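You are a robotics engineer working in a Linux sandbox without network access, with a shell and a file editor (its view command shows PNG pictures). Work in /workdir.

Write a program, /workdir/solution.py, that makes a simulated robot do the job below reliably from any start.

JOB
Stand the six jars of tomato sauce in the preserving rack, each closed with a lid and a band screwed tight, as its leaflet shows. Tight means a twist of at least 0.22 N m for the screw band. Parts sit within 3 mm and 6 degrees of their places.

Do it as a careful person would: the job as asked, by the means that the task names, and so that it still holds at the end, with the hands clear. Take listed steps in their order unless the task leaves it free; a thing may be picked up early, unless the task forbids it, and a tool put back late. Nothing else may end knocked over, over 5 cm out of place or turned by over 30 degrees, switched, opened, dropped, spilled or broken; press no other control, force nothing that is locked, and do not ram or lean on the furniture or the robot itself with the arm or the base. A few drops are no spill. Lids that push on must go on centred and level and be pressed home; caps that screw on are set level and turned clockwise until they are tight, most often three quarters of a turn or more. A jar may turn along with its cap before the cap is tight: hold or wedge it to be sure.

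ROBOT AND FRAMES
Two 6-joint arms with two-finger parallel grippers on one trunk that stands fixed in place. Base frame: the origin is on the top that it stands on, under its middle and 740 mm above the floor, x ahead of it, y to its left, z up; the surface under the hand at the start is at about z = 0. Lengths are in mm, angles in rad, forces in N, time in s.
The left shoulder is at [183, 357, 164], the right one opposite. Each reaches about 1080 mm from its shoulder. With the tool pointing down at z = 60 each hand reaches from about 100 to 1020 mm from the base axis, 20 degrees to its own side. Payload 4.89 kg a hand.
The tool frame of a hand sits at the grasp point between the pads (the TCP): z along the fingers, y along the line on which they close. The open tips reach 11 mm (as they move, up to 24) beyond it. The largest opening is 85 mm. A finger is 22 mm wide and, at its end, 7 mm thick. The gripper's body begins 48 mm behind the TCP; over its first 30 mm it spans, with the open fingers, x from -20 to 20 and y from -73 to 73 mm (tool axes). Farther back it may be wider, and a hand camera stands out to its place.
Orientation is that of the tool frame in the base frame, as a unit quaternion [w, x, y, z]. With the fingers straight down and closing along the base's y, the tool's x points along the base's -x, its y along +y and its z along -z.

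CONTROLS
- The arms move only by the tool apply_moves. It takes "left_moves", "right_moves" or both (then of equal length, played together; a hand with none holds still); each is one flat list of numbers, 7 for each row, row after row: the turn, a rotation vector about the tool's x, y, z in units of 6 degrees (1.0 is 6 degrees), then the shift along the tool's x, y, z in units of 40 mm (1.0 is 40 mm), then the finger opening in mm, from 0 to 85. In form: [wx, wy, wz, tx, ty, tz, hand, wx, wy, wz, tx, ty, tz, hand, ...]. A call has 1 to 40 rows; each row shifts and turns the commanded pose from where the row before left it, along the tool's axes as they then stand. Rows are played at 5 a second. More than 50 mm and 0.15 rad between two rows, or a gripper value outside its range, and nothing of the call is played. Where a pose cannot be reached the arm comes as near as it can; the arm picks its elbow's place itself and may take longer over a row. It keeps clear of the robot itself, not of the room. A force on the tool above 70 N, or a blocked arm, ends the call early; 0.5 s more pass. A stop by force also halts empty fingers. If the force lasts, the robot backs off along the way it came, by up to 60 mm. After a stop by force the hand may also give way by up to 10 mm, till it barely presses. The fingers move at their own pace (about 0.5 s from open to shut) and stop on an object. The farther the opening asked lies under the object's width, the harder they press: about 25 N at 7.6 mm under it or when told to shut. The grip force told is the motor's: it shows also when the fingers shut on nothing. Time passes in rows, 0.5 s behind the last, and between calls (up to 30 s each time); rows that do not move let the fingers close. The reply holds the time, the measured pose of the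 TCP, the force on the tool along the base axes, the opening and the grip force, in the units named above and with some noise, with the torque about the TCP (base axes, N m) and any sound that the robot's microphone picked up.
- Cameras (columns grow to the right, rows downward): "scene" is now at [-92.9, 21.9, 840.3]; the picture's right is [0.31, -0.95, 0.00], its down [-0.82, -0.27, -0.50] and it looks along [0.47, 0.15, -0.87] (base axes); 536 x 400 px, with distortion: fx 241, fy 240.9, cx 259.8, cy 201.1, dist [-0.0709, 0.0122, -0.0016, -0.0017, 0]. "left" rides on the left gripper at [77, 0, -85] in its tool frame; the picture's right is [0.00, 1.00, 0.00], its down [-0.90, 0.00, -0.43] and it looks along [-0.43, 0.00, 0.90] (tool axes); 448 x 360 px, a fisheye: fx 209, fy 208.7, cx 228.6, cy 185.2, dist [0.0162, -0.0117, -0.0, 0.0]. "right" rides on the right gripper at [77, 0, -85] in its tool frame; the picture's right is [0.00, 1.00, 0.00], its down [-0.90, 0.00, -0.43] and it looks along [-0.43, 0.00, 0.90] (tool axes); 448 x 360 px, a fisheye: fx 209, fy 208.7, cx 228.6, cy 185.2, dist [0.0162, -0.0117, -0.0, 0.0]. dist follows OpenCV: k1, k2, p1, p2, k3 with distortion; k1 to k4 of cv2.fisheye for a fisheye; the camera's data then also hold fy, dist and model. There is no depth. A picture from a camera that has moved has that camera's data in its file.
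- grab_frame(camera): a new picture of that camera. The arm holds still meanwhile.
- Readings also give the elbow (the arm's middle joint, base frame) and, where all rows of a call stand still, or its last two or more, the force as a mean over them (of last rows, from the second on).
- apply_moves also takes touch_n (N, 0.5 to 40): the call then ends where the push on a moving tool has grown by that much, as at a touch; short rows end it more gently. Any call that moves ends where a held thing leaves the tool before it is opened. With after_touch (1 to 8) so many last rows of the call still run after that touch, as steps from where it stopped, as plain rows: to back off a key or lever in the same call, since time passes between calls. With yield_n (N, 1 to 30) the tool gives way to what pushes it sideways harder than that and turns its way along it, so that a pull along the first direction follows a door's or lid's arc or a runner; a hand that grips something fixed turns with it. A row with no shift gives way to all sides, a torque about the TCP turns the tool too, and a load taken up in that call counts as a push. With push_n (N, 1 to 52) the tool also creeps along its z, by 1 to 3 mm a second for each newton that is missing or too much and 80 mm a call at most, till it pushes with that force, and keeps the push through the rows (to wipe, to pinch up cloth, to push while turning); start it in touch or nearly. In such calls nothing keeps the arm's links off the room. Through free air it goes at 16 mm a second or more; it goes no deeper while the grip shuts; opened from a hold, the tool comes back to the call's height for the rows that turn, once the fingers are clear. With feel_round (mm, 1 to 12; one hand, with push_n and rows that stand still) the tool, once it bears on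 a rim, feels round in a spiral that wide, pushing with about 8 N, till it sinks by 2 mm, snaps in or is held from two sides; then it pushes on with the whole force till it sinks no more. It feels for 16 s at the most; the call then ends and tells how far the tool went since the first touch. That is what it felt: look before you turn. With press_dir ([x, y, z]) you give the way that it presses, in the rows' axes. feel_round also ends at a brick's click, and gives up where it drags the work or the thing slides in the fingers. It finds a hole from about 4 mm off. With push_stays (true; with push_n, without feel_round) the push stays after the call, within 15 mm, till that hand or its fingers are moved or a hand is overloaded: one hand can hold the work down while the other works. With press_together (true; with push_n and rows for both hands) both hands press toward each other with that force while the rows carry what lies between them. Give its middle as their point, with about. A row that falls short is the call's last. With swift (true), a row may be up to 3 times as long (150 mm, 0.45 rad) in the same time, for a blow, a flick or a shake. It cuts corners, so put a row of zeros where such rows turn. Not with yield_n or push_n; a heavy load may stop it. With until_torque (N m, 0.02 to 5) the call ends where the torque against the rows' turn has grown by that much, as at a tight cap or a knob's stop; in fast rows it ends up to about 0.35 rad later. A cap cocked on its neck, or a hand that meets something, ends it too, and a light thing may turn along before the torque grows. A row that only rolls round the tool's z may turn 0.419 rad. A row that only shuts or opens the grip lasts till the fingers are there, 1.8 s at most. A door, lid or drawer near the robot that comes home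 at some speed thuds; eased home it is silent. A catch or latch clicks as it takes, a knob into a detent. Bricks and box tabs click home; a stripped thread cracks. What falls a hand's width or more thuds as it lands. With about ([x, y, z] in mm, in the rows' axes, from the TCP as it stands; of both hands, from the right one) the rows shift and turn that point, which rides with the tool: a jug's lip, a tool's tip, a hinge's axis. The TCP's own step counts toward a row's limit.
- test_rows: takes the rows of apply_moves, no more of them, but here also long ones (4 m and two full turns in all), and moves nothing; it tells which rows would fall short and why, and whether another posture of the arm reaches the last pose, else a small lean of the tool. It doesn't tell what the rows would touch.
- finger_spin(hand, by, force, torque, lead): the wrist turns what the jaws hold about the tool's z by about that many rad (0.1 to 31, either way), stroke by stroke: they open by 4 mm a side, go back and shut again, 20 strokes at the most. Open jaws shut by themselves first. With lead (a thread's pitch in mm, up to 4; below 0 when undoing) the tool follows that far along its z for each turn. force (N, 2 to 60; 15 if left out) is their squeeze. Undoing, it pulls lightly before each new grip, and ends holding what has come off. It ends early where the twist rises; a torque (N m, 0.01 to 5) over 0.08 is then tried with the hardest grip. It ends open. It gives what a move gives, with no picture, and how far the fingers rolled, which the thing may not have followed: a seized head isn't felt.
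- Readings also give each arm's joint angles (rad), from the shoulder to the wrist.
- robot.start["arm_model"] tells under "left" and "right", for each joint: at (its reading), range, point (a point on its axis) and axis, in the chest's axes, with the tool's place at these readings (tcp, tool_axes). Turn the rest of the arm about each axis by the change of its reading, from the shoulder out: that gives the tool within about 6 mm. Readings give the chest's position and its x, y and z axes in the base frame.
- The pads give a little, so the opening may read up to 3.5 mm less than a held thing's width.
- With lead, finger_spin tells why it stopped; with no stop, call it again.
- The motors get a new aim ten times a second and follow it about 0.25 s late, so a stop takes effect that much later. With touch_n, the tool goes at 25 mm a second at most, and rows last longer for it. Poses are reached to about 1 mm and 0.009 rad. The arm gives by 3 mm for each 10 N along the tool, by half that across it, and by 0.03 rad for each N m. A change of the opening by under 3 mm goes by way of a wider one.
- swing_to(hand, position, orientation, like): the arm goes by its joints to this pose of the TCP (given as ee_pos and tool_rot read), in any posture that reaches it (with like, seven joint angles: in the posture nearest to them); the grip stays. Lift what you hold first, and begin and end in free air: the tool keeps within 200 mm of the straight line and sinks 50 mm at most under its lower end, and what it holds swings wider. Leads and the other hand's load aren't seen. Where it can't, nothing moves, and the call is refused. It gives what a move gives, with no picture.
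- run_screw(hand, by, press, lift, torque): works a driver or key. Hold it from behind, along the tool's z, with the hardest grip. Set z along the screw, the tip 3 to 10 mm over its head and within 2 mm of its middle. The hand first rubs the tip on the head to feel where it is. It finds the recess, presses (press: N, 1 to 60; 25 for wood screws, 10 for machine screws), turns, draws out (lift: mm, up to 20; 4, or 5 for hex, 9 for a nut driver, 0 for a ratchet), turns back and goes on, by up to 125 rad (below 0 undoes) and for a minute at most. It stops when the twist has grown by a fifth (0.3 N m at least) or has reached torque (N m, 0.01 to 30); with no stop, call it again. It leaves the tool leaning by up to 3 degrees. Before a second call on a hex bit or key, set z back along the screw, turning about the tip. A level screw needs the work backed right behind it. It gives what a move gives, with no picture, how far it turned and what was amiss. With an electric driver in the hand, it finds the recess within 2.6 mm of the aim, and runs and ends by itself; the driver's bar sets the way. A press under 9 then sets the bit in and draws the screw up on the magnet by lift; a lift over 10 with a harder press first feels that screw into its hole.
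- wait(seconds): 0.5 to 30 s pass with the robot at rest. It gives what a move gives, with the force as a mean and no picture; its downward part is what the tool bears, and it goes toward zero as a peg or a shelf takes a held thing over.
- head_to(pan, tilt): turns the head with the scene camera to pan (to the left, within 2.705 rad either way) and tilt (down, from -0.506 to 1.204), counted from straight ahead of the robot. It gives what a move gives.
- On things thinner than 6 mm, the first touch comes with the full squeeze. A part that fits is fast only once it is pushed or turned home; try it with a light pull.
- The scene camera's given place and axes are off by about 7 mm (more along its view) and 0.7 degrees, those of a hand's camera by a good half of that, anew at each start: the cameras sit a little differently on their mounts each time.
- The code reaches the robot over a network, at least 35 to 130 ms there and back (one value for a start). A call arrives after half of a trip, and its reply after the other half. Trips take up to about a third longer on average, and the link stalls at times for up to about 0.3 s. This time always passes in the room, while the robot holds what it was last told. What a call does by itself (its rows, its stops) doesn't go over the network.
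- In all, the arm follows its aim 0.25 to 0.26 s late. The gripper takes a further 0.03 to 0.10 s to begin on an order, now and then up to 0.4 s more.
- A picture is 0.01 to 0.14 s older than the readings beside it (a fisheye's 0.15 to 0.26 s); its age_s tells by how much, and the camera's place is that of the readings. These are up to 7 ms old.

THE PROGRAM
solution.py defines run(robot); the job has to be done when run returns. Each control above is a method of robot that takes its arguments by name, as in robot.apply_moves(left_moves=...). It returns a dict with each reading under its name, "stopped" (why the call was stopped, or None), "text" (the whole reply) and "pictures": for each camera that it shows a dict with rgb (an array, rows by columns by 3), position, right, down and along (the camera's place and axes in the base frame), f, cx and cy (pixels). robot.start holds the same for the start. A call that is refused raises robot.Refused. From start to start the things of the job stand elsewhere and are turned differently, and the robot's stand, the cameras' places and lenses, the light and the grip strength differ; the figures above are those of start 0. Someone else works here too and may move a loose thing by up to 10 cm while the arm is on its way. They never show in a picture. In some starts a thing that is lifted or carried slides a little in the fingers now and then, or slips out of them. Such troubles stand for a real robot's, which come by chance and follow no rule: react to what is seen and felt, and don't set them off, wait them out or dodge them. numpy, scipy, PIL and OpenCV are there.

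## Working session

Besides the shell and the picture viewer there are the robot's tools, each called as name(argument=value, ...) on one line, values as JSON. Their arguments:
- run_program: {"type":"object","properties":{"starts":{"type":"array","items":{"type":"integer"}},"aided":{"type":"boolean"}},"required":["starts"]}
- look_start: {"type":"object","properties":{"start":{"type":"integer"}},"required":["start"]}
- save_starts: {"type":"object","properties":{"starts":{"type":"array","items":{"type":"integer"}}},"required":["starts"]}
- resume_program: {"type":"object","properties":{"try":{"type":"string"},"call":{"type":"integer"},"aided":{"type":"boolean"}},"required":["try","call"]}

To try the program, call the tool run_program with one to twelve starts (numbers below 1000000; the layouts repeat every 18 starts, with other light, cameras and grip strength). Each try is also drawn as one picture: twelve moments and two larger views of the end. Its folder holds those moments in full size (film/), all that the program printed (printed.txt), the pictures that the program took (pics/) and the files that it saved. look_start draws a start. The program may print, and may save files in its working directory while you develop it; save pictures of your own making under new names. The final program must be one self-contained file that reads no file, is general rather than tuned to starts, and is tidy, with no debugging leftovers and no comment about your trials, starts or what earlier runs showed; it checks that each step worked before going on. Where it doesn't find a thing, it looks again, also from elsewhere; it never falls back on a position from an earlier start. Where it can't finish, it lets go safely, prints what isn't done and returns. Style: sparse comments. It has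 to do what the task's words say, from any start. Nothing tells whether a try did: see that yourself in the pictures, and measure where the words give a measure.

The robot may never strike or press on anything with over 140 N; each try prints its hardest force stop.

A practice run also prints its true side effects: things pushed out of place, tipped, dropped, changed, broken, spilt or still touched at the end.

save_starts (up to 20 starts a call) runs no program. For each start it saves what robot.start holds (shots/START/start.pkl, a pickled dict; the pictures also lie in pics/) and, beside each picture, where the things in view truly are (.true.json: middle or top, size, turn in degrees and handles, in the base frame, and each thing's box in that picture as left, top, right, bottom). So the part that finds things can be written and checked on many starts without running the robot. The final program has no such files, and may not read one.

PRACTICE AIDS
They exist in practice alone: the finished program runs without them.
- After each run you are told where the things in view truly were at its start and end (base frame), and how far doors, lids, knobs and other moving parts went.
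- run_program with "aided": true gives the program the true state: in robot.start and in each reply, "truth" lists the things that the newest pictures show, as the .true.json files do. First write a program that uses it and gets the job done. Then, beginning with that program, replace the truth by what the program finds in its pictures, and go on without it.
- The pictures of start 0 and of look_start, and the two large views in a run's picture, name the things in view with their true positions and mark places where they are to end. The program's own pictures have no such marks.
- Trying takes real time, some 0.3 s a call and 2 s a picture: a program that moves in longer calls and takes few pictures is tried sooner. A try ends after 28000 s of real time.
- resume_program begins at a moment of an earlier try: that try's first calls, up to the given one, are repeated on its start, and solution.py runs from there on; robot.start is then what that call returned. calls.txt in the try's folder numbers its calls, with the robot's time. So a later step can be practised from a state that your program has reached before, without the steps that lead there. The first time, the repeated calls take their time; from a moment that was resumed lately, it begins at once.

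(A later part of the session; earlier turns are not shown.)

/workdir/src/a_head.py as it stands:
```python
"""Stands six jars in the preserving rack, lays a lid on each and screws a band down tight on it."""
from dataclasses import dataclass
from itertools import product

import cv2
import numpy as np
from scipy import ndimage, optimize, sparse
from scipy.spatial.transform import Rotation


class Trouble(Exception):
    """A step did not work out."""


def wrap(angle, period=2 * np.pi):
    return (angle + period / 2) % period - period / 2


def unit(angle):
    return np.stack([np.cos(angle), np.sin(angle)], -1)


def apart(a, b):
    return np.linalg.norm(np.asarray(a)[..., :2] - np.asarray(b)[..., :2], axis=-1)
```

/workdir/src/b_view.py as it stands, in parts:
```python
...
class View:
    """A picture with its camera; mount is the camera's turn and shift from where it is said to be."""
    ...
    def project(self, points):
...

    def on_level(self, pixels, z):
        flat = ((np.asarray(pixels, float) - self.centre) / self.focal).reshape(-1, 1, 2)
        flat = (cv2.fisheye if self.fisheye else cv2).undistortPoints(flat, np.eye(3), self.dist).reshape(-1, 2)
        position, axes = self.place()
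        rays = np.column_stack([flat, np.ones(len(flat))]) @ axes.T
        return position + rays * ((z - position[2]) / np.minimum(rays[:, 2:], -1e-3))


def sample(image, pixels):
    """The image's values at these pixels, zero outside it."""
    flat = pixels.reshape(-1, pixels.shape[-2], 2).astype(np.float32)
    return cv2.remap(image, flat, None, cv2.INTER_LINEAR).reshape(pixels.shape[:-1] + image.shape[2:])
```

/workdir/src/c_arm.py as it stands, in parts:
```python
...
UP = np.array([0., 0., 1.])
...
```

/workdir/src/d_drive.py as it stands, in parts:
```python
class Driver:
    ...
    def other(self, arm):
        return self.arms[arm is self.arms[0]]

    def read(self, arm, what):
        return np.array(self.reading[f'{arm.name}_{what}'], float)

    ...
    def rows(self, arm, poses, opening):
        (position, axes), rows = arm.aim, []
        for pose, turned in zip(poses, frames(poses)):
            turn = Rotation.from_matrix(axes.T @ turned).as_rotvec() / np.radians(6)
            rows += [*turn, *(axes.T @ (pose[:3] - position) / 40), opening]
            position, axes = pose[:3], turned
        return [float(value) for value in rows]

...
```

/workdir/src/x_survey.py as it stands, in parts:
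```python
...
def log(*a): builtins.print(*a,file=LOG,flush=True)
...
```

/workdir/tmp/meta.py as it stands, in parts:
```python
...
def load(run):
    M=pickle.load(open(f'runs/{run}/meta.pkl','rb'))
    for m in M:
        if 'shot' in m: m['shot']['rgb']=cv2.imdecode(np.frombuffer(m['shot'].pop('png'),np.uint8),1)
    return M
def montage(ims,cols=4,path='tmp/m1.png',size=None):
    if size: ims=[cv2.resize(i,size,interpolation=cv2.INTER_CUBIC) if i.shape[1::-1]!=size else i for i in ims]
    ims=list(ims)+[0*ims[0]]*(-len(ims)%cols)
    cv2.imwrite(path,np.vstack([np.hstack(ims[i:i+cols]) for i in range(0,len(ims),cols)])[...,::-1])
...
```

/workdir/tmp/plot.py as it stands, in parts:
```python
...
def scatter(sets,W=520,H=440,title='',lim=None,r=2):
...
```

```bash
cd /workdir && cat > tmp/cs.py <<'E'
import sys,glob; sys.path.insert(0,'tmp'); from meta import *; from plot import *
exec(open('src/a_head.py').read()+open('src/b_view.py').read())
def chroma(rgb,o=1):
    L=np.log(rgb+o); return np.stack([L[...,1]-L[...,0],L[...,2]-L[...,1]],-1)
S={k:[] for k in('lid','band','jar','rack','wood','wall','finger')}
rng=np.random.default_rng(0)
for run in sorted(glob.glob('runs/01[12]*')):
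    M=load(run[5:]); ref={}
    for m in M:
        if m['tag']!='survey' or m['cam']=='scene': continue
        v=View(m['shot'],np.zeros(6)); rgb=cv2.GaussianBlur(v.rgb.astype(np.float32),(0,0),.7)
        G=np.stack([*np.meshgrid(np.arange(100,480,10.),np.arange(-300,500,10.)),np.zeros((80,38))],-1)
        uv=v.project(G); w=sample(rgb,uv); ok=(w[...,0]>40)&(uv[...,1]<210); cc=chroma(w[ok]); 
        if m['cam'] not in ref:
            mm=np.median(cc[cc.sum(1)<np.percentile(cc.sum(1),50)],0)
            for _ in range(5): mm=cc[np.linalg.norm(cc-mm,axis=1)<.1].mean(0)
            ref[m['cam']]=mm
        mm=ref[m['cam']]; lum=np.median(w[ok][np.linalg.norm(cc-mm,axis=1)<.1][:,1])
        def add(k,P,n=6,px=False):
            uv=P if px else v.project(np.array(P,float)); 
            if not px: uv=uv[(uv[:,1]<210)&(uv[:,1]>5)&(np.hypot(*(uv-[228,185]).T)<200)]
            if len(uv)==0: return
            c=sample(rgb,uv[None])[0]; c=c[rng.permutation(len(c))[:n]]; S[k]+=list(np.column_stack([chroma(c)-mm,np.log((c[:,1]+1)/lum),np.log((c[:,0]+1)/lum)]))
        a=np.linspace(0,6.28,12); U=np.column_stack([np.cos(a),np.sin(a),0*a])
        for t in m['truth']:
            c=np.array(t['centre'][:2]+[0])
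            if 'box' not in t: continue
            if 'lid' in t['name']: add('lid',c+U*8+[0,0,15],3)
            if 'band' in t['name']: add('band',c+U*21+[0,0,20],6)
            if 'sauce' in t['name']: add('jar',c+U*8+[0,0,58],3)
            if 'rack' in t['name']: add('rack',c+U*70+[0,0,4],12)
        add('wood',np.column_stack([rng.uniform(150,480,60),rng.uniform(-150,500,60),np.zeros(60)]),30)
        add('wall',np.column_stack([np.full(20,850),rng.uniform(-600,-300,20),rng.uniform(80,300,20)]),10)
        add('finger',np.array([[150,270],[300,270],[228,345],[110,310],[350,310.]]),5,True)
    print(run,{k:np.round(v,2) for k,v in ref.items()})
C=dict(wood=(200,140,60),wall=(0,200,200),finger=(0,0,0),rack=(120,120,255),lid=(0,160,0),band=(200,200,0),jar=(255,0,0))
S={k:np.array(v) for k,v in S.items()}
ims=[scatter([(S[k][:,ix],C[k]) for k in C],W=900,H=620,lim=lim,r=1,title=str(ix)) for ix,lim in(([0,1],[(-1.8,-1.8),(.8,1)]),([0,1],[(-.4,-.5),(.5,.6)]),([1,2],[(-1.8,-3),(1,1.5)]),([0,2],[(-1.8,-3),(.8,1.5)]))]
cv2.imwrite('tmp/m1.png',np.vstack([np.hstack(ims[:2]),np.hstack(ims[2:])]))
E
python3 tmp/cs.py
```

```text
runs/011_start0 {'left': array([-0.31, -0.44], dtype=float32), 'right': array([-0.27, -0.44], dtype=float32)}
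runs/011_start2 {'left': array([-0.31, -0.43], dtype=float32), 'right': array([-0.27, -0.42], dtype=float32)}
runs/011_start5 {'left': array([-0.92, -0.68], dtype=float32), 'right': array([-0.29, -0.43], dtype=float32)}
runs/012_start1 {'left': array([-0.26, -0.42], dtype=float32), 'right': array([-0.28, -0.43], dtype=float32)}
runs/012_start10 {'left': array([-0.33, -0.43], dtype=float32), 'right': array([-0.28, -0.41], dtype=float32)}
runs/012_start11 {'left': array([-0.31, -0.45], dtype=float32), 'right': array([-0.26, -0.41], dtype=float32)}
runs/012_start13 {'left': array([-0.25, -0.36], dtype=float32), 'right': array([-0.21, -0.36], dtype=float32)}
runs/012_start14 {'left': array([-0.29, -0.42], dtype=float32), 'right': array([-0.28, -0.42], dtype=float32)}
runs/012_start16 {'left': array([-0.31, -0.41], dtype=float32), 'right': array([-0.25, -0.39], dtype=float32)}
runs/012_start17 {'left': array([-0.33, -0.42], dtype=float32), 'right': array([-0.31, -0.39], dtype=float32)}
runs/012_start3 {'left': array([-0.31, -0.47], dtype=float32), 'right': array([-0.28, -0.44], dtype=float32)}
runs/012_start6 {'left': array([-0.27, -0.4 ], dtype=float32), 'right': array([-0.28, -0.41], dtype=float32)}
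runs/012_start7 {'left': array([-0.27, -0.45], dtype=float32), 'right': array([-0.29, -0.4 ], dtype=float32)}
runs/012_start8 {'left': array([-0.31, -0.42], dtype=float32), 'right': array([-0.26, -0.36], dtype=float32)}
runs/012_start9 {'left': array([-0.31, -0.36], dtype=float32), 'right': array([-0.28, -0.37], dtype=float32)}
numpy/_core/fromnumeric.py:3860: RuntimeWarning: Mean of empty slice.
  return _methods._mean(a, axis=axis, dtype=dtype,
numpy/_core/_methods.py:144: RuntimeWarning: invalid value encountered in divide
  ret = ret.dtype.type(ret / rcount)
Traceback (most recent call last):
  File "/workdir/tmp/cs.py", line 38, in <module>
    ims=[scatter([(S[k][:,ix],C[k]) for k in C],W=900,H=620,lim=lim,r=1,title=str(ix)) for ix,lim in(([0,1],[(-1.8,-1.8),(.8,1)]),([0,1],[(-.4,-.5),(.5,.6)]),([1,2],[(-1.8,-3),(1,1.5)]),([0,2],[(-1.8,-3),(.8,1.5)]))]
                   ~~~~^^^^^^
IndexError: too many indices for array: array is 1-dimensional, but 2 were indexed
```

View /workdir/tmp/m1.png

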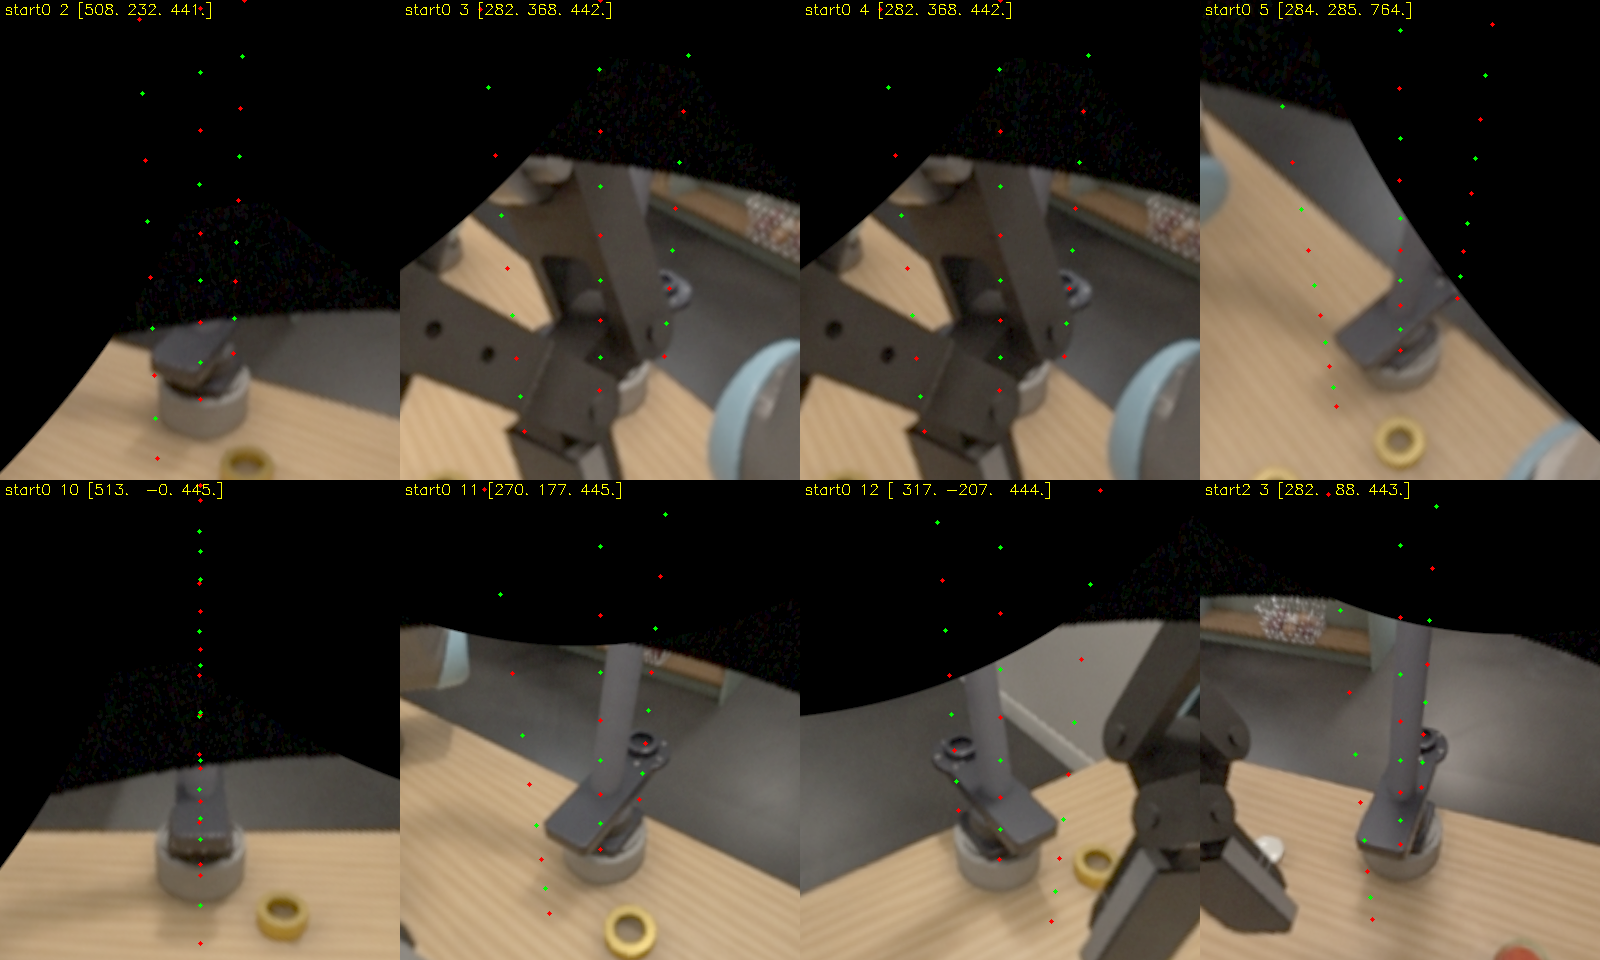

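```bash
cd /workdir && python3 - <<'E'
s=open('tmp/cs.py').read()
s=s.replace("            if 'box' not in t: continue\n","")
s=s.replace("np.arange(-300,500,10.)),np.zeros((80,38))","np.arange(-300,1000,10.)),np.zeros((130,38))")
s=s.replace("mm=np.median(cc[cc.sum(1)<np.percentile(cc.sum(1),50)],0)","Hh,ea,eb=np.histogram2d(*cc.T,30,[(-.7,-.1),(-.8,-.25)]); i,j=np.unravel_index(ndimage.gaussian_filter(Hh,1.5).argmax(),Hh.shape); mm=np.array([ea[i],eb[j]])+.01")
s=s.replace("    print(run,","    if 'start5' in run: print(run,")
open('tmp/cs.py','w').write(s)
E
python3 tmp/cs.py
```

```text
runs/011_start5 {'left': array([-0.3 , -0.45], dtype=float32), 'right': array([-0.31, -0.47], dtype=float32)}
```

View /workdir/tmp/m1.png

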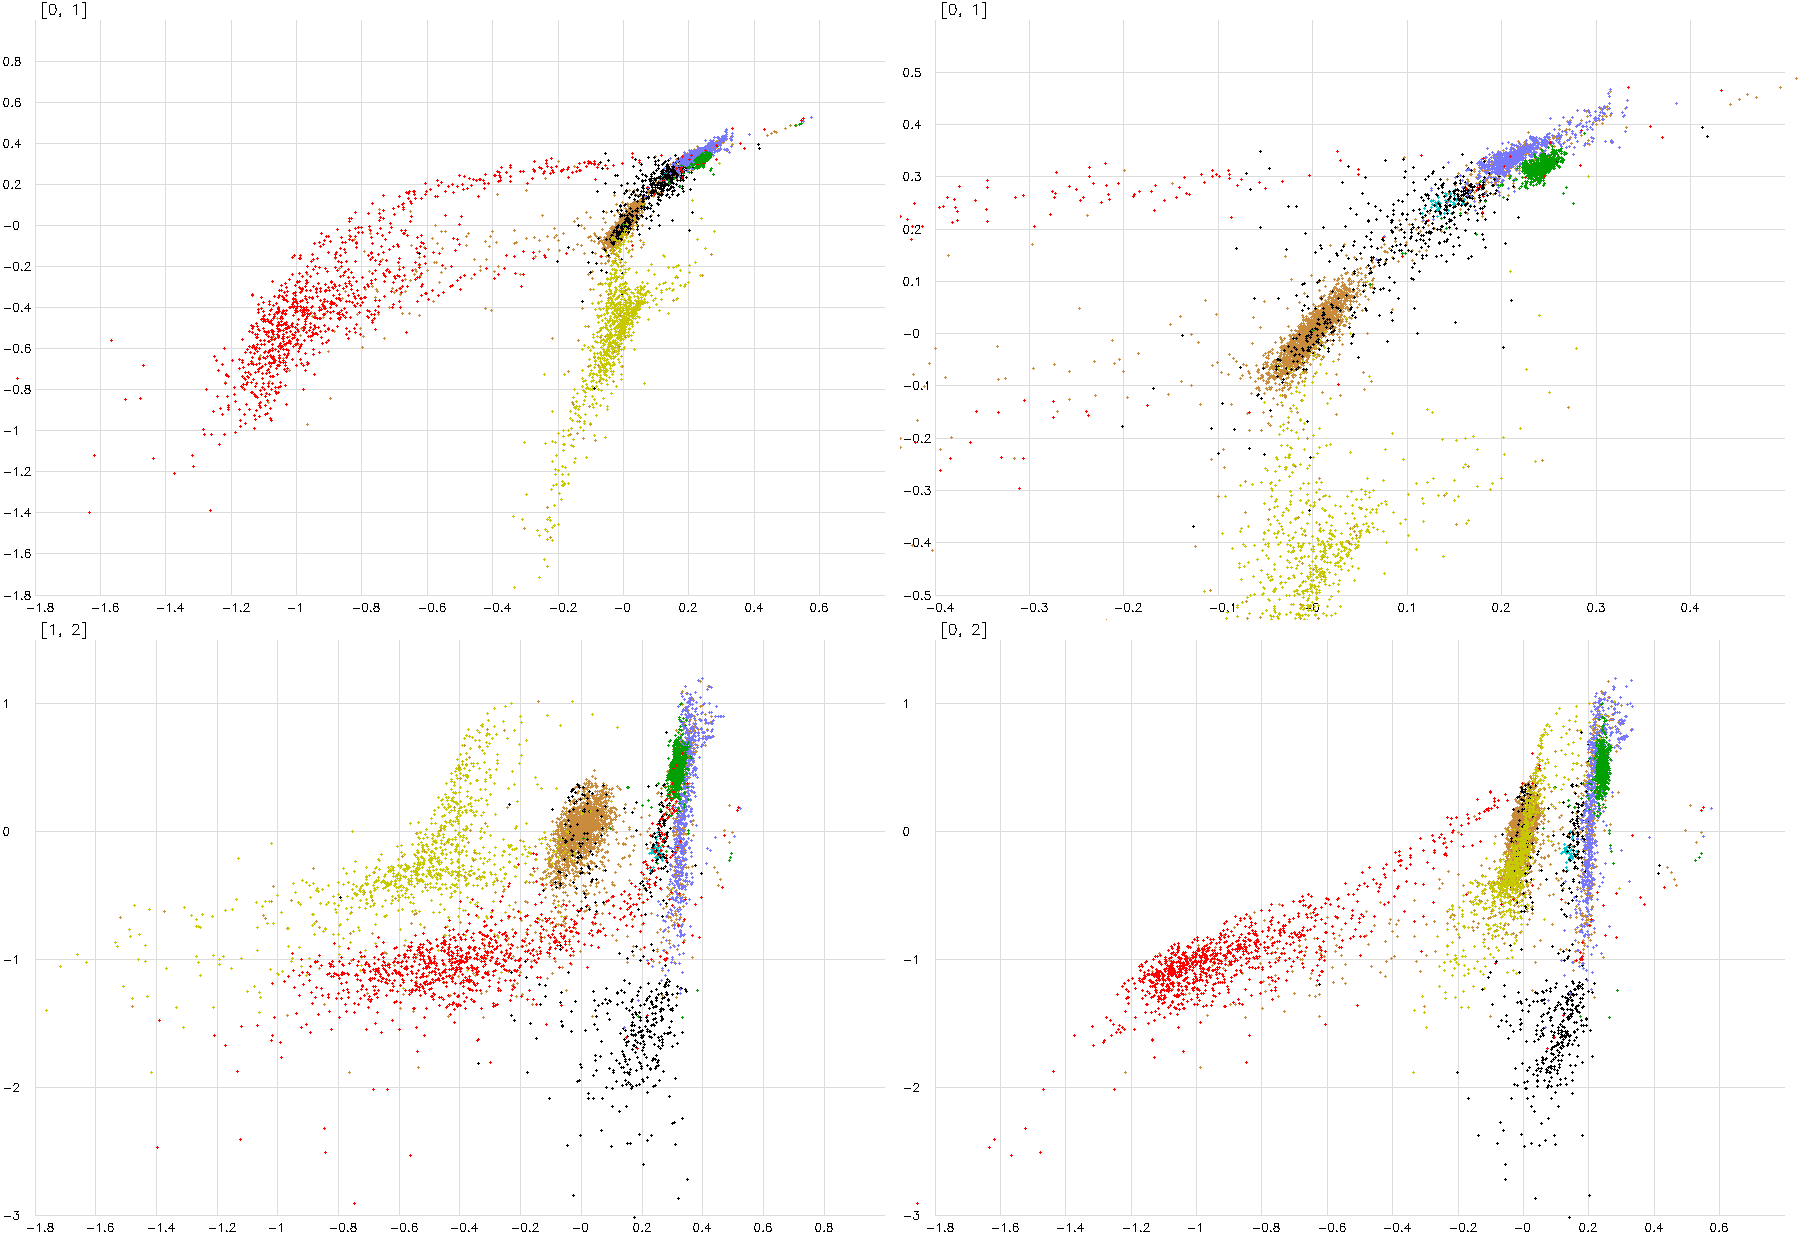

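```bash
cd /workdir && cat > src/b2_see.py <<'E'

def chroma(rgb):
    logs = np.log(rgb + 2)
    return logs[..., 1] - logs[..., 0], logs[..., 2] - logs[..., 1]


def level_grid(xs, ys, z=0.):
    return np.stack(np.broadcast_arrays(xs[:, None], ys[None], z), -1)


def wood_tint(views):
    """The commonest warm colour on the bench, against which all colours of that camera are judged."""
    bench = level_grid(np.arange(0., 520, 8), np.arange(-500., 900, 8))
    seen = np.vstack([sample(cv2.blur(view.rgb.astype(np.float32), (3, 3)), view.project(bench)).reshape(-1, 3)
                      for view in views])
    tints = np.column_stack(chroma(seen[seen[:, 0] > 45]))
    counts, reds, blues = np.histogram2d(*tints.T, 30, [(-.7, -.1), (-.8, -.22)])
    row, column = np.unravel_index(ndimage.gaussian_filter(counts, 1.5).argmax(), counts.shape)
    tint = np.array([reds[row], blues[column]])
    for _ in range(4):
        tint = tints[np.linalg.norm(tints - tint, axis=1) < .12].mean(0)
    return tint


def classify(view, tint):
    """Gives the view a map, from 0 to 1, for each material."""
    rgb = cv2.GaussianBlur(view.rgb.astype(np.float32), (0, 0), .6)
    a, b = chroma(rgb)
    a, b = a - np.float32(tint[0]), b - np.float32(tint[1])
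    grey = (.6 * a + .8 * b) / .4
    wood = (np.abs(grey + .06) < .46) & (np.abs(b - 1.6 * a) < .15) & (rgb[..., 0] > 25)
    view.light = np.log(rgb[..., 1] + 6)
    lit = np.clip((rgb[..., 0] - 12) / 12, 0, 1)
    view.maps = {'wood': wood.astype(np.float32), 'grey': np.clip(grey, 0, 1), 'red': np.clip(-a / .7, 0, 1) * lit,
                 'brass': np.clip(np.minimum(1.6 * a - b, -1.3 * b) / .4, 0, 1) * lit}


def circle(radius, z, count=72):
    return np.column_stack([radius * unit(np.arange(count) * 2 * np.pi / count), np.full(count, float(z))])


@dataclass(frozen=True)
class Kind:
    name: str
    colour: str
    shape: tuple
    radius: float
    height: float

    def points(self):
        return np.vstack([circle(radius, z) for radius, z in self.shape])


JAR = Kind('jar', 'red', ((24, 3), (24, 50), (18.5, 59)), 26, 70)
LID = Kind('lid', 'grey', ((21.5, 9), (21.5, 15)), 21.5, 15)
BAND = Kind('band', 'brass', ((26, 0), (26, 21)), 26, 21)
RACK = Kind('rack', 'grey', ((101, 0), (101, 4)), 101, 20)


def outline(view, points, count=64):
    """Points evenly spread round the outline of a convex body, and the outline's normals in the picture."""
    pixels = view.project(points)
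    hull = cv2.convexHull(pixels.astype(np.float32), returnPoints=False).ravel()
    hull = np.r_[hull, hull[0]]
    along = np.r_[0, np.cumsum(np.linalg.norm(np.diff(pixels[hull], axis=0), axis=1))]
    marks = np.linspace(0, along[-1], count, endpoint=False)
    rim = np.column_stack([np.interp(marks, along, column) for column in points[hull].T])
    pixels = view.project(rim)
    tangent = np.roll(pixels, -1, 0) - np.roll(pixels, 1, 0)
    return rim, tangent[:, ::-1] * [1, -1] / (np.linalg.norm(tangent, axis=1, keepdims=True) + 1e-9)


def find_edges(image, pixels, normals, reach):
    """How far along each normal the image falls most steeply, and by how much."""
    steps = np.arange(-reach - 1.5, reach + 1.51, .5)
    profile = sample(image, pixels[:, None] + steps[:, None] * normals[:, None])
    fall = profile[:, :-4] - profile[:, 4:]
    best = (fall * (1 - .35 * (steps[2:-2] / reach) ** 2))[:, 1:-1].argmax(1) + 1
    before, peak, after = (fall[np.arange(len(fall)), best + k] for k in (-1, 0, 1))
    return steps[best + 2] + np.clip(.25 * (after - before) / (2 * peak - before - after + 1e-4), -.5, .5), peak


@dataclass
class Sighting:
    kind: Kind
    view: View
    at: np.ndarray
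    support: float
    spread: float
    rim: np.ndarray
    normals: np.ndarray
    edges: np.ndarray


def fit(view, kind, at, doubt=8., free=np.eye(3)[:2]):
    """Shifts the outline of a thing, along the free directions, till it lies on the edges of its colour."""
    at, points = np.array(at, float), kind.points()
    scale = view.focal[0] / np.linalg.norm(at + points[-1] - view.position)
    swell = 0.
    for reach in np.maximum(np.array([1, .6, .3, 0, 0]) * doubt * scale, 2).round():
        rim, normals = outline(view, at + points)
        pixels = view.project(rim)
        offset, strength = find_edges(view.maps[kind.colour], pixels, normals, reach)
        usable = (strength > .22) & view.shows(pixels)
        if usable.sum() < 12:
            return None
        slopes = np.column_stack([((view.project(rim + way) - pixels) * normals).sum(1) for way in free]
                                 + [np.ones(len(rim))])
        step = np.r_[np.zeros(len(free)), swell]
        damping = np.diag([.01] * len(free) + [3.])
        for tolerance in (reach, reach / 2, .8, .5):
            weight = usable * np.minimum(strength * 2, 1) / (1 + ((offset - slopes @ step) / tolerance) ** 2) ** 2
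            normal = slopes.T @ (weight[:, None] * slopes) + damping
            step = np.linalg.solve(normal, slopes.T @ (weight * offset))
        shift, swell = step[:-1] @ free, step[-1]
        at += shift
    good = usable & (np.abs(offset - slopes @ step) < .8) & (abs(swell) < 1 + .5 * scale)
    spread = .6 * np.sqrt(np.linalg.eigvalsh(np.linalg.inv(normal)[:-1, :-1]).max())
    edges = pixels + (offset - swell)[:, None] * normals
    return Sighting(kind, view, at, good.mean(), spread, (rim + shift - at)[good], normals[good], edges[good])


def stands_on_bench(seen):
    view, kind = seen.view, seen.kind
    rim, normals = outline(view, seen.at + kind.points())
    pixels = view.project(rim)
    scale = view.focal[0] / np.linalg.norm(seen.at - view.position)
    if seen.support < .5 or sample(view.maps['wood'], pixels + (2 + 6 * scale) * normals).mean() < .5:
        return False
    if kind is not LID:
        return True
    middle, ring = (sample(view.light, view.project(seen.at + circle(r, LID.height, 12))) for r in (2, 12))
    bench = sample(view.light, pixels + (2 + 6 * scale) * normals)
    return np.percentile(ring, 25) - middle.min() < .1 and np.median(ring) > np.median(bench) + .15


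def detect(view, kind):
    """All things of this kind that the view shows standing on the bench."""
    mask = (view.maps[kind.colour] > .55).astype(np.uint8)
    if kind.colour == 'grey':
        mask = cv2.morphologyEx(mask, cv2.MORPH_OPEN, np.ones((5, 5), np.uint8))
    _, _, stats, centres = cv2.connectedComponentsWithStats(mask)
    middle = np.mean([z for _, z in kind.shape])
    found = []
    for area, at in zip(stats[1:, cv2.CC_STAT_AREA], view.on_level(centres, middle)[1:]):
        size = np.pi * (kind.radius * view.focal[0] / np.linalg.norm(at - view.position)) ** 2
        if -100 < at[0] < 900 and area > 20 and .25 * size < area < 2.6 * size:
            seen = fit(view, kind, [at[0], at[1], 0], .45 * kind.radius)
            if seen and stands_on_bench(seen) and all(apart(seen.at, other.at) > 30 for other in found):
                found.append(seen)
    return found

E
python3 - <<'E'
s=open('/workdir/src/b_view.py').read()
s=s.replace('''    def on_level(''','''    def shows(self, pixels):
        inside = ((pixels > 3) & (pixels < np.array(self.rgb.shape[1::-1]) - 4)).all(-1)
        return inside & (apart(pixels, self.centre) < 1.06 * self.focal[0])

    def on_level(''')
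open('/workdir/src/b_view.py','w').write(s)
E
cat > tmp/det.py <<'E'
import sys,glob,time; sys.path.insert(0,'tmp'); from meta import *; from plot import *
exec(open('src/a_head.py').read()+open('src/b_view.py').read()+open('src/b2_see.py').read())
NM={'jar':'sauce','lid':'lid','band':'band','rack':'rack'}
def views(run,tags=('survey','park')):
    M=[m for m in load(run) if m['tag'] in tags and m['cam']!='scene']; mounts={c:np.zeros(6) for c in('left','right')}
    V=[View(m['shot'],mounts[m['cam']]) for m in M]
    for v,m in zip(V,M): v.cam=m['cam']; v.truth=m['truth']
    for c in mounts:
        t=wood_tint([v for v in V if v.cam==c])
        for v in V:
            if v.cam==c: classify(v,t)
    return V,mounts
def draw(v,S,z=2):
    im=cv2.resize(v.rgb,None,fx=z,fy=z,interpolation=cv2.INTER_CUBIC)
    for s in S:
        for p in s.edges: cv2.circle(im,tuple(map(int,(p+.5)*z)),1,dict(jar=(0,255,255),lid=(0,0,255),band=(255,0,255),rack=(0,255,0))[s.kind.name],-1)
    return im
if __name__=='__main__':
  for run in sorted(glob.glob('runs/01[12]*')):
    V,mounts=views(run[5:]); t0=time.time(); S=[[s for k in(JAR,LID,BAND,RACK) for s in detect(v,k)] for v in V]; t0=time.time()-t0
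    T={(t['name'],*t['centre'][:2]) for v in V for t in v.truth}; out=[]
    for k in(JAR,LID,BAND,RACK):
        C=[]
        for s in sum(S,[]):
            if s.kind is k:
                c=next((c for c in C if apart(c[0].at,s.at)<30),None)
                C.append([s]) if c is None else c.append(s)
        tr=np.array([t[1:] for t in T if NM[k.name] in t[0]])
        out.append(k.name+' '+' '.join(str(len(c))+('' if apart(tr,c[0].at).min()<20 else '?' if k is BAND else '!(%d,%d)'%tuple(c[0].at[:2])) for c in C))
    print(run[9:],'%.1fs'%t0,' | '.join(out))
    if len(sys.argv)>1 and run.endswith('t'+sys.argv[1]): montage([draw(v,s,1.4) for v,s in zip(V,S)],3)
E
python3 tmp/det.py 0
```

```text
start0 1.0s jar 6 7 8 6 5 4 | lid 1!(293,574) 8 6 8 5 7 1!(543,45) 5 | band 5 7 7 7? 8? 7? | rack 6
start2 1.0s jar 9 4 8 7 7 5 | lid 6 8 9 8 7 5 1!(569,-223) | band 8 7 7 6? 6? 5? | rack 7
start5 1.0s jar 5 5 4 6 7 6 | lid 4 7 4 6 6 4 | band 5 5 6 6 6? 5? | rack 6
start1 0.9s jar 5 6 6 7 6 8 | lid 1!(297,546) 9 8 6 7 7 5 | band 7 7 9 8? 8? 5? | rack 5
start10 1.0s jar 8 7 8 6 6 6 | lid 8 8 7 7 7 5 | band 6 6 7 7? 4? 5? | rack 7
start11 1.0s jar 7 6 6 7 6 6 | lid 7!(209,-123) 2!(451,-258) 5 4 6 7 4 | band 8 7 7 7? 6? 6? | rack 6
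start13 1.2s jar 6 5 7 7 6 5 | lid 8 8 8 6 6 6 | band 7 8 7 6? 5? 7? | rack 6
start14 1.1s jar 3 6 4 4 5 4 | lid 7 7 8 8 8 7 1!(336,-1206) | band 5 6 7 8 5? 6? | rack 7
start16 1.1s jar 6 6 8 7 6 6 | lid 8 6 7 7 7 7 1!(535,-217) | band 7 9 5? 6? 6 5? | rack 7
start17 1.0s jar 6 5 6 6 6 6 | lid 6 8 8 8 7 7 | band 4 8 7 5? 7 4? | rack 8
start3 1.2s jar 5 7 7 8 7 6 | lid 6 6 7 7 7 4 1!(494,-181) | band 6 7 7 8? 5? 5? | rack 8
start6 1.2s jar 7 8 7 6 7 7 | lid 6 6 8 7 6 7 1!(551,-265) | band 6 8 7 6? 6? 5? 1? | rack 6
start7 1.4s jar 4 7 7 7 8 6 | lid 6!(100,23) 8 7 7 7 5 | band 6 8 6 8? 6? 5? | rack 9
start8 1.3s jar 7 8 6 7 5 6 | lid 7 5 7 7 5 5 | band 5 8 7 8? 7 7? | rack 7
start9 1.1s jar 6 7 6 7 6 5 | lid 8 6 8 7 7 4 1!(519,-121) 1!(374,-1313) | band 7 8 6 6? 7? 6? | rack 6
```

```bash
cd /workdir && cat >> src/b2_see.py <<'E'

def gather(sightings, least=2):
    """Groups the sightings of one thing; the most often seen things come first."""
    groups = []
    while sightings:
        near = [[other for other in sightings if other.kind is seen.kind and apart(seen.at, other.at) < 18]
                for seen in sightings]
        group = max(near, key=len)
        if len(group) < least:
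            break
        groups.append(group)
        sightings = [seen for seen in sightings if apart(seen.at, group[0].at) > 36]
    return groups


def calibrate(groups, mounts):
    """Adjusts the cameras' mounts till their views agree on where the things are, and returns those places."""
    marks = [(index, seen.view, np.mean([z for _, z in seen.kind.shape]), seen)
             for index, group in enumerate(groups) for seen in group]
    by_view = {}
    for index, view, z, seen in marks:
        by_view.setdefault(view, []).append([index, z, *view.project(seen.at + z * UP), seen.support ** 2])
    by_view = {view: np.array(rows) for view, rows in by_view.items()}
    expected = np.tile([.006] * 3 + [3.] * 3, len(mounts))

    def misfit(values):
        for mount, value in zip(mounts, values[:len(expected)].reshape(-1, 6)):
            mount[:] = value
        places = values[len(expected):].reshape(-1, 2)
        errors = [(view.project(np.column_stack([places[rows[:, 0].astype(int)], rows[:, 1]])) - rows[:, 2:4])
                  * rows[:, 4:] for view, rows in by_view.items()]
        return np.r_[np.vstack(errors).ravel(), .15 * values[:len(expected)] / expected]

    guess = np.r_[np.ravel(mounts), np.ravel([np.median([seen.at[:2] for seen in group], 0) for group in groups])]
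    best = optimize.least_squares(misfit, guess, loss='soft_l1', f_scale=.2, max_nfev=30,
                                  x_scale=np.r_[expected, np.ones(2 * len(groups))]).x
    misfit(best)
    return best[len(expected):].reshape(-1, 2)

E
sed -i 's/^UP = .*$//' src/c_arm.py; sed -i 's/^class Trouble/UP = np.array([0., 0., 1.])\n\n\nclass Trouble/' src/a_head.py
cat > tmp/ba.py <<'E'
import sys; sys.path.insert(0,'tmp')
exec(open('tmp/det.py').read().split("if __name__")[0])
E={k.name:[] for k in(JAR,LID,BAND,RACK)}; RES={k:[] for k in E}; OUT={}
for run in sorted(glob.glob('runs/01[12]*')):
    V,mounts=views(run[5:]); t0=time.time()
    for it in range(2):
        G=gather([s for v in V for k in(JAR,LID,BAND,RACK) for s in detect(v,k)]); P=calibrate(G,list(mounts.values()))
    T={(t['name'],*t['centre'][:2]) for v in V for t in v.truth}; e=[]
    for g,p in zip(G,P):
        k=g[0].kind; tr=np.array([t[1:] for t in T if NM[k.name] in t[0]]); d=p-tr[apart(tr,p).argmin()]
        if np.hypot(*d)<20: E[k.name].append(d); e.append(d)
        for s in g:
            s2=fit(s.view,k,[*p,0],3); 
            if s2 is None: continue
            r=p-s.view.position[:2]; ang=np.degrees(np.arctan2(np.hypot(*r),s.view.position[2])); r/=np.hypot(*r); dd=s2.at[:2]-p
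            if s.view.position[2]<500: RES[k.name].append((ang,dd@r,dd@[-r[1],r[0]],s2.support))
    print(run[9:],'%.1fs'%(time.time()-t0),len(G),'mean',np.round(np.mean(e,0),2),'sd',np.round(np.std(e,0),2),*[f'{np.round(np.degrees(m[:3]),2)}{np.round(m[3:],1)}' for m in mounts.values()])
    OUT[run[5:]]=(mounts,[(g[0].kind.name,p) for g,p in zip(G,P)])
pickle.dump(OUT,open('tmp/ba.pkl','wb'))
for k in E: print(k,np.round(np.mean(E[k],0),2),np.round(np.std(E[k],0),2),np.round(np.abs(E[k]).max(0),2),'support',np.round(np.percentile(np.array(RES[k])[:,3],[10,50,90]),2))
ims=[scatter([(np.array(RES[k])[:,[0,2]],(0,160,0)),(np.array(RES[k])[:,:2],(255,0,0))],W=450,H=400,lim=[(0,60),(-4,4)],title=k,r=1) for k in RES]
cv2.imwrite('tmp/m1.png',np.hstack(ims))
E
python3 tmp/ba.py
```

```text
start0 4.1s 19 mean [ 0.2  -0.19] sd [0.65 0.5 ] [ 0.24  0.35 -0.47][ 1.6  0.5 -4.1] [-0.16  0.19 -0.14][-2.9  0.9  6.1]
start2 4.3s 19 mean [-0.65 -0.37] sd [0.5  0.38] [-0.21 -0.06  0.05][ 2.1  0.4 -5.6] [-0.16  0.55 -0.36][ 1.1 -2.9 -7.2]
start5 3.5s 19 mean [-0.38 -0.07] sd [0.52 0.58] [-0.58  0.46 -0.2 ][-3.4 -3.8 -3.6] [-0.41  0.52 -0.16][-1.  -2.8  3. ]
start1 4.0s 19 mean [ 0.65 -0.42] sd [0.33 0.5 ] [-0.05 -0.    0.4 ][-0.6 -1.7  3.6] [-0.06  0.53 -0.11][ 6.3 -3.9 17.2]
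start10 4.4s 19 mean [-0.93 -0.62] sd [0.4  0.22] [-1.14 -0.18  0.31][-2.  -3.7 -0.5] [ 0.01  0.08 -0.16][2.  2.6 2.2]
start11 4.2s 19 mean [-0.31 -1.06] sd [0.57 0.77] [-0.63 -0.09 -0.15][ 3.5  3.7 -7.1] [ 0.13  0.17 -0.27][2.5 3.4 1.7]
start13 4.3s 19 mean [-0.1  -0.17] sd [0.47 0.43] [ 0.15 -0.06 -0.74][ 1.   0.2 -0.6] [ 0.19 -0.1  -0.02][4.7 0.7 1.8]
start14 3.8s 19 mean [ 0.1  -0.36] sd [0.51 0.38] [-0.35  0.42  0.04][ -6.   -0.9 -11.6] [ 0.03 -0.17  0.34][ 4.6 -2.7  0.9]
start16 3.2s 19 mean [-0.18  0.18] sd [0.56 0.44] [-0.45  0.45 -0.16][-1.4  5.4 -1.2] [ 0.27 -0.3   0.13][-0.1  1.3  3. ]
start17 4.0s 19 mean [-0.2  -0.09] sd [0.57 0.53] [-0.16 -0.1  -0.07][ 4.1  3.5 -2.2] [ 0.02 -0.01 -0.18][-3.1  2.4 10.4]
start3 3.2s 19 mean [-0.24 -0.1 ] sd [0.64 0.55] [-0.82 -0.08 -0.3 ][-2.3  1.6  3.7] [-0.54 -0.01 -0.02][-1.1  3.4  0.7]
start6 3.7s 19 mean [0.14 0.46] sd [0.65 0.42] [-0.02  0.23  0.19][1.2 3.  3.3] [-0.28 -0.16 -0.38][-3.7 -2.6 -2.7]
start7 3.7s 19 mean [ 0.09 -0.05] sd [0.45 0.43] [-0.04  0.57 -0.  ][0.5 0.7 7.2] [-0.28 -0.41  0.21][-0.3  1.3  4.3]
start8 2.6s 19 mean [-0.5   0.44] sd [0.64 0.64] [-0.18  0.12 -0.25][0.9 1.4 0.2] [ 0.17  0.29 -0.03][ 3.5 -0.9 -2.6]
start9 2.7s 19 mean [-0.64 -0.45] sd [0.56 0.37] [-0.13  0.05  0.19][ 0.8 -4.4  0.7] [0.14 0.37 0.36][-5.   2.6  3.6]
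jar [-0.41 -0.08] [0.71 0.55] [1.66 1.35] support [0.61 0.81 0.97]
lid [ 0.15 -0.32] [0.46 0.63] [1.25 2.64] support [0.98 1.   1.  ]
band [-0.25 -0.02] [0.58 0.68] [1.64 1.71] support [0.75 1.   1.  ]
rack [-0.8  -0.54] [0.67 0.34] [1.82 1.09] support [0.67 0.81 0.89]/workdir/tmp/plot.py:6: RuntimeWarning: invalid value encountered in log10
  st=10**np.floor(np.log10((hi-lo)[ax]/4)); st*=[1,2,5,10][np.searchsorted([1.5,3.5,7.5],(hi-lo)[ax]/8/st)]
Traceback (most recent call last):
  File "/workdir/tmp/ba.py", line 21, in <module>
    ims=[scatter([(np.array(RES[k])[:,[0,2]],(0,160,0)),(np.array(RES[k])[:,:2],(255,0,0))],W=450,H=400,lim=[(0,60),(-4,4)],title=k,r=1) for k in RES]
         ~~~~~~~^^^^^^^^^^^^^^^^^^^^^^^^^^^^^^^^^^^^^^^^^^^^^^^^^^^^^^^^^^^^^^^^^^^^^^^^^^^^^^^^^^^^^^^^^^^^^^^^^^^^^^^^^^^^^^^^^^^^^^^^
  File "/workdir/tmp/plot.py", line 7, in scatter
    for v in np.arange(np.ceil(lo[ax]/st)*st,hi[ax],st):
             ~~~~~~~~~^^^^^^^^^^^^^^^^^^^^^^^^^^^^^^^^^
ValueError: arange: cannot compute length
```

View /workdir/tmp/m1.png

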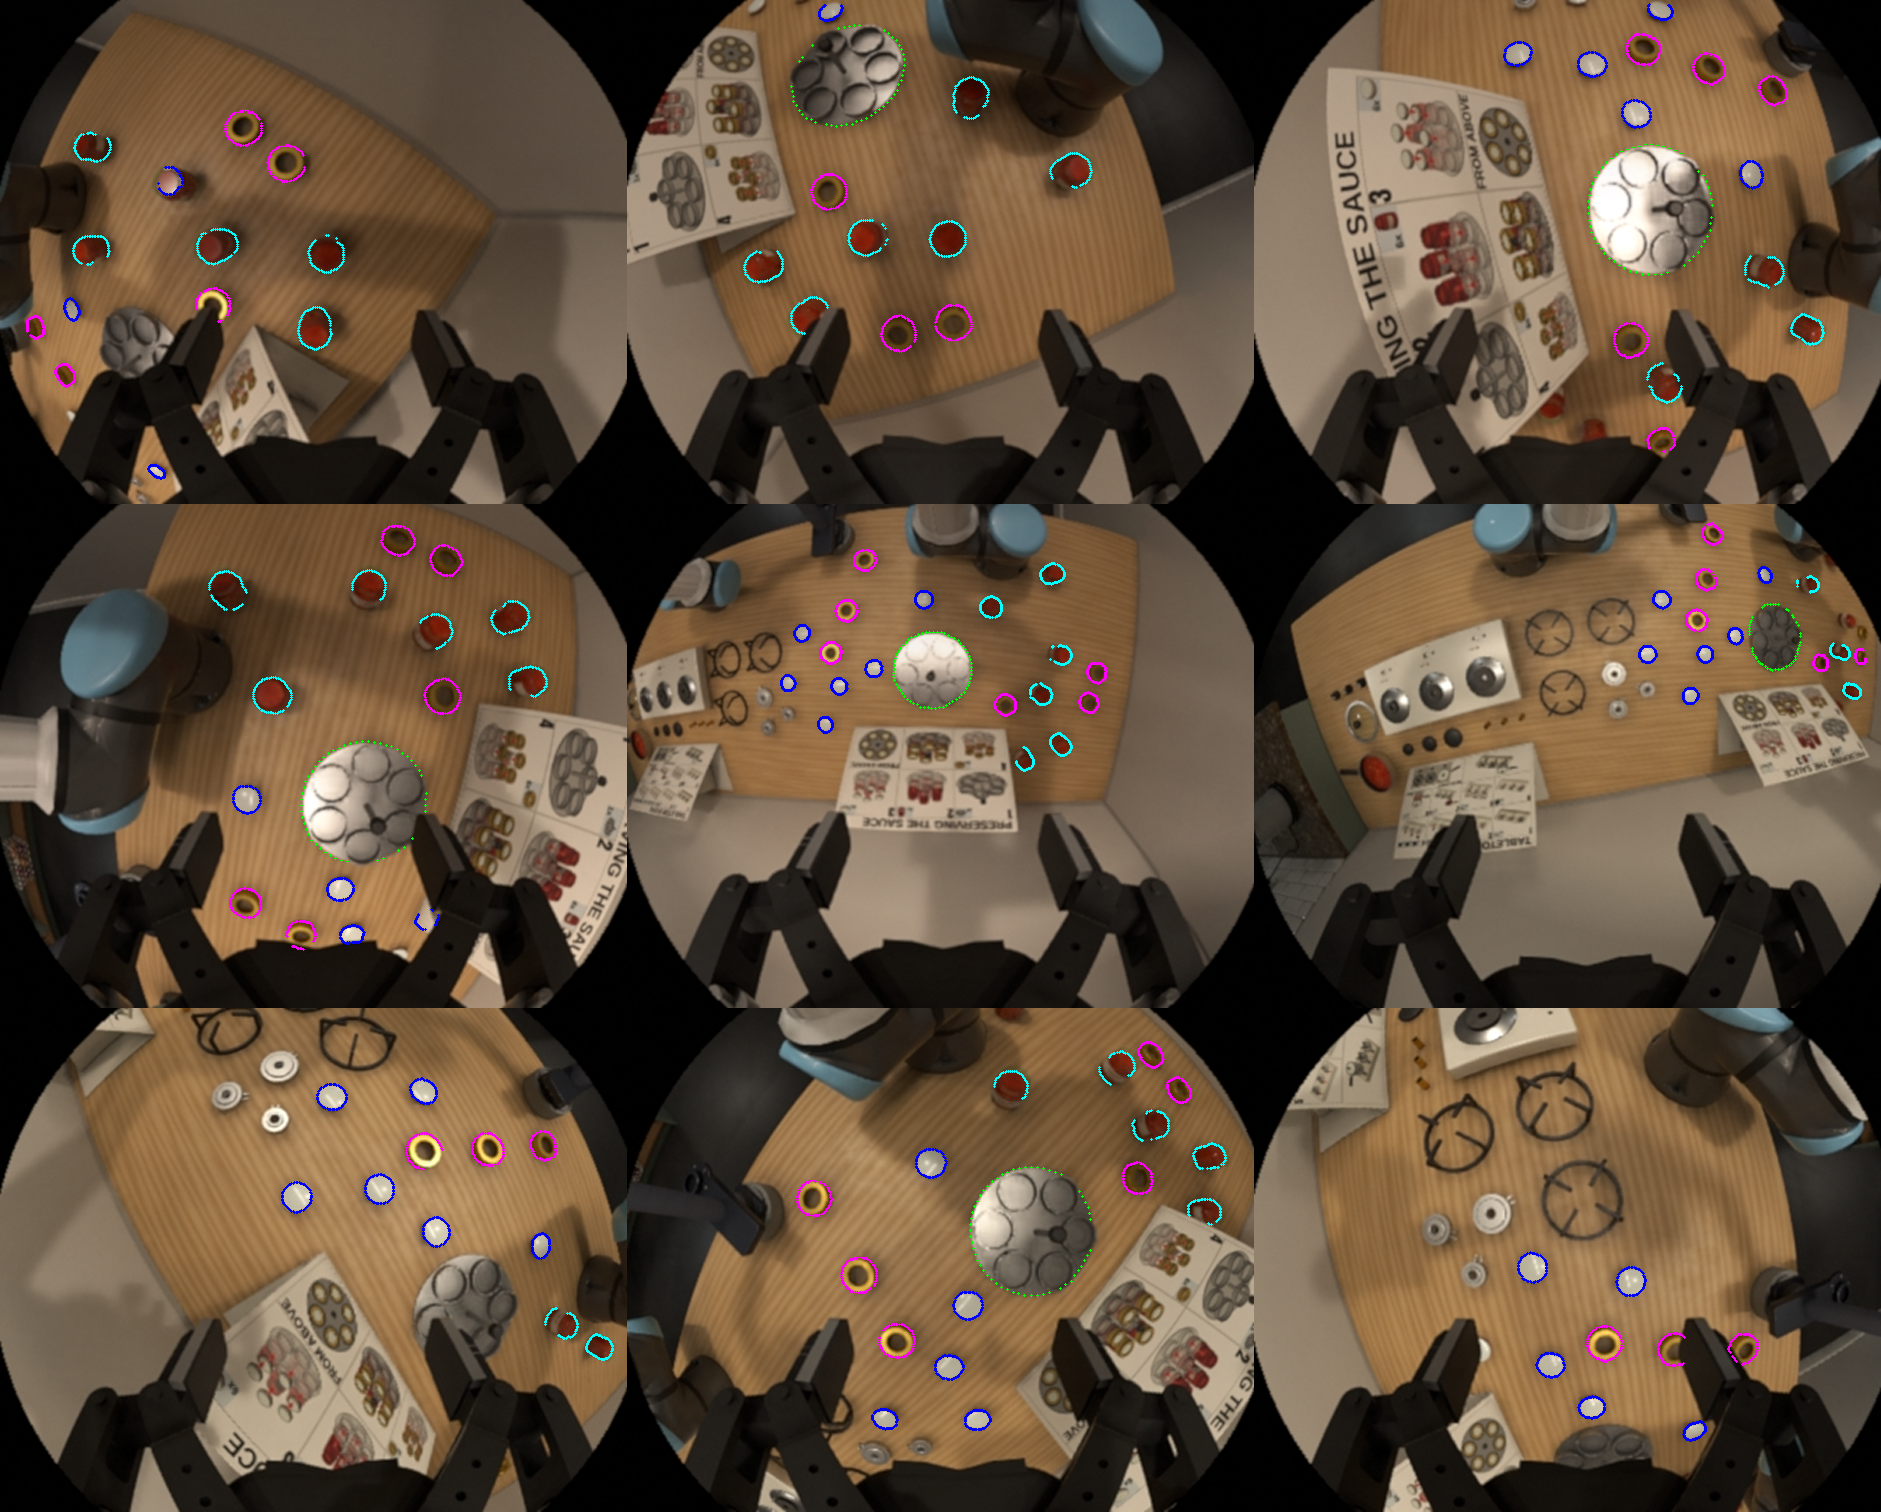

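```bash
cd /workdir && sed -i 's/lim=\[(0,60),(-4,4)\]/lim=[(0,-4),(60,4)]/' tmp/ba.py && python3 tmp/ba.py | tail -4
```

```text
jar [-0.41 -0.08] [0.71 0.55] [1.66 1.35] support [0.61 0.81 0.97]
lid [ 0.15 -0.32] [0.46 0.63] [1.25 2.64] support [0.98 1.   1.  ]
band [-0.25 -0.02] [0.58 0.68] [1.64 1.71] support [0.75 1.   1.  ]
rack [-0.8  -0.54] [0.67 0.34] [1.82 1.09] support [0.67 0.81 0.89]
```

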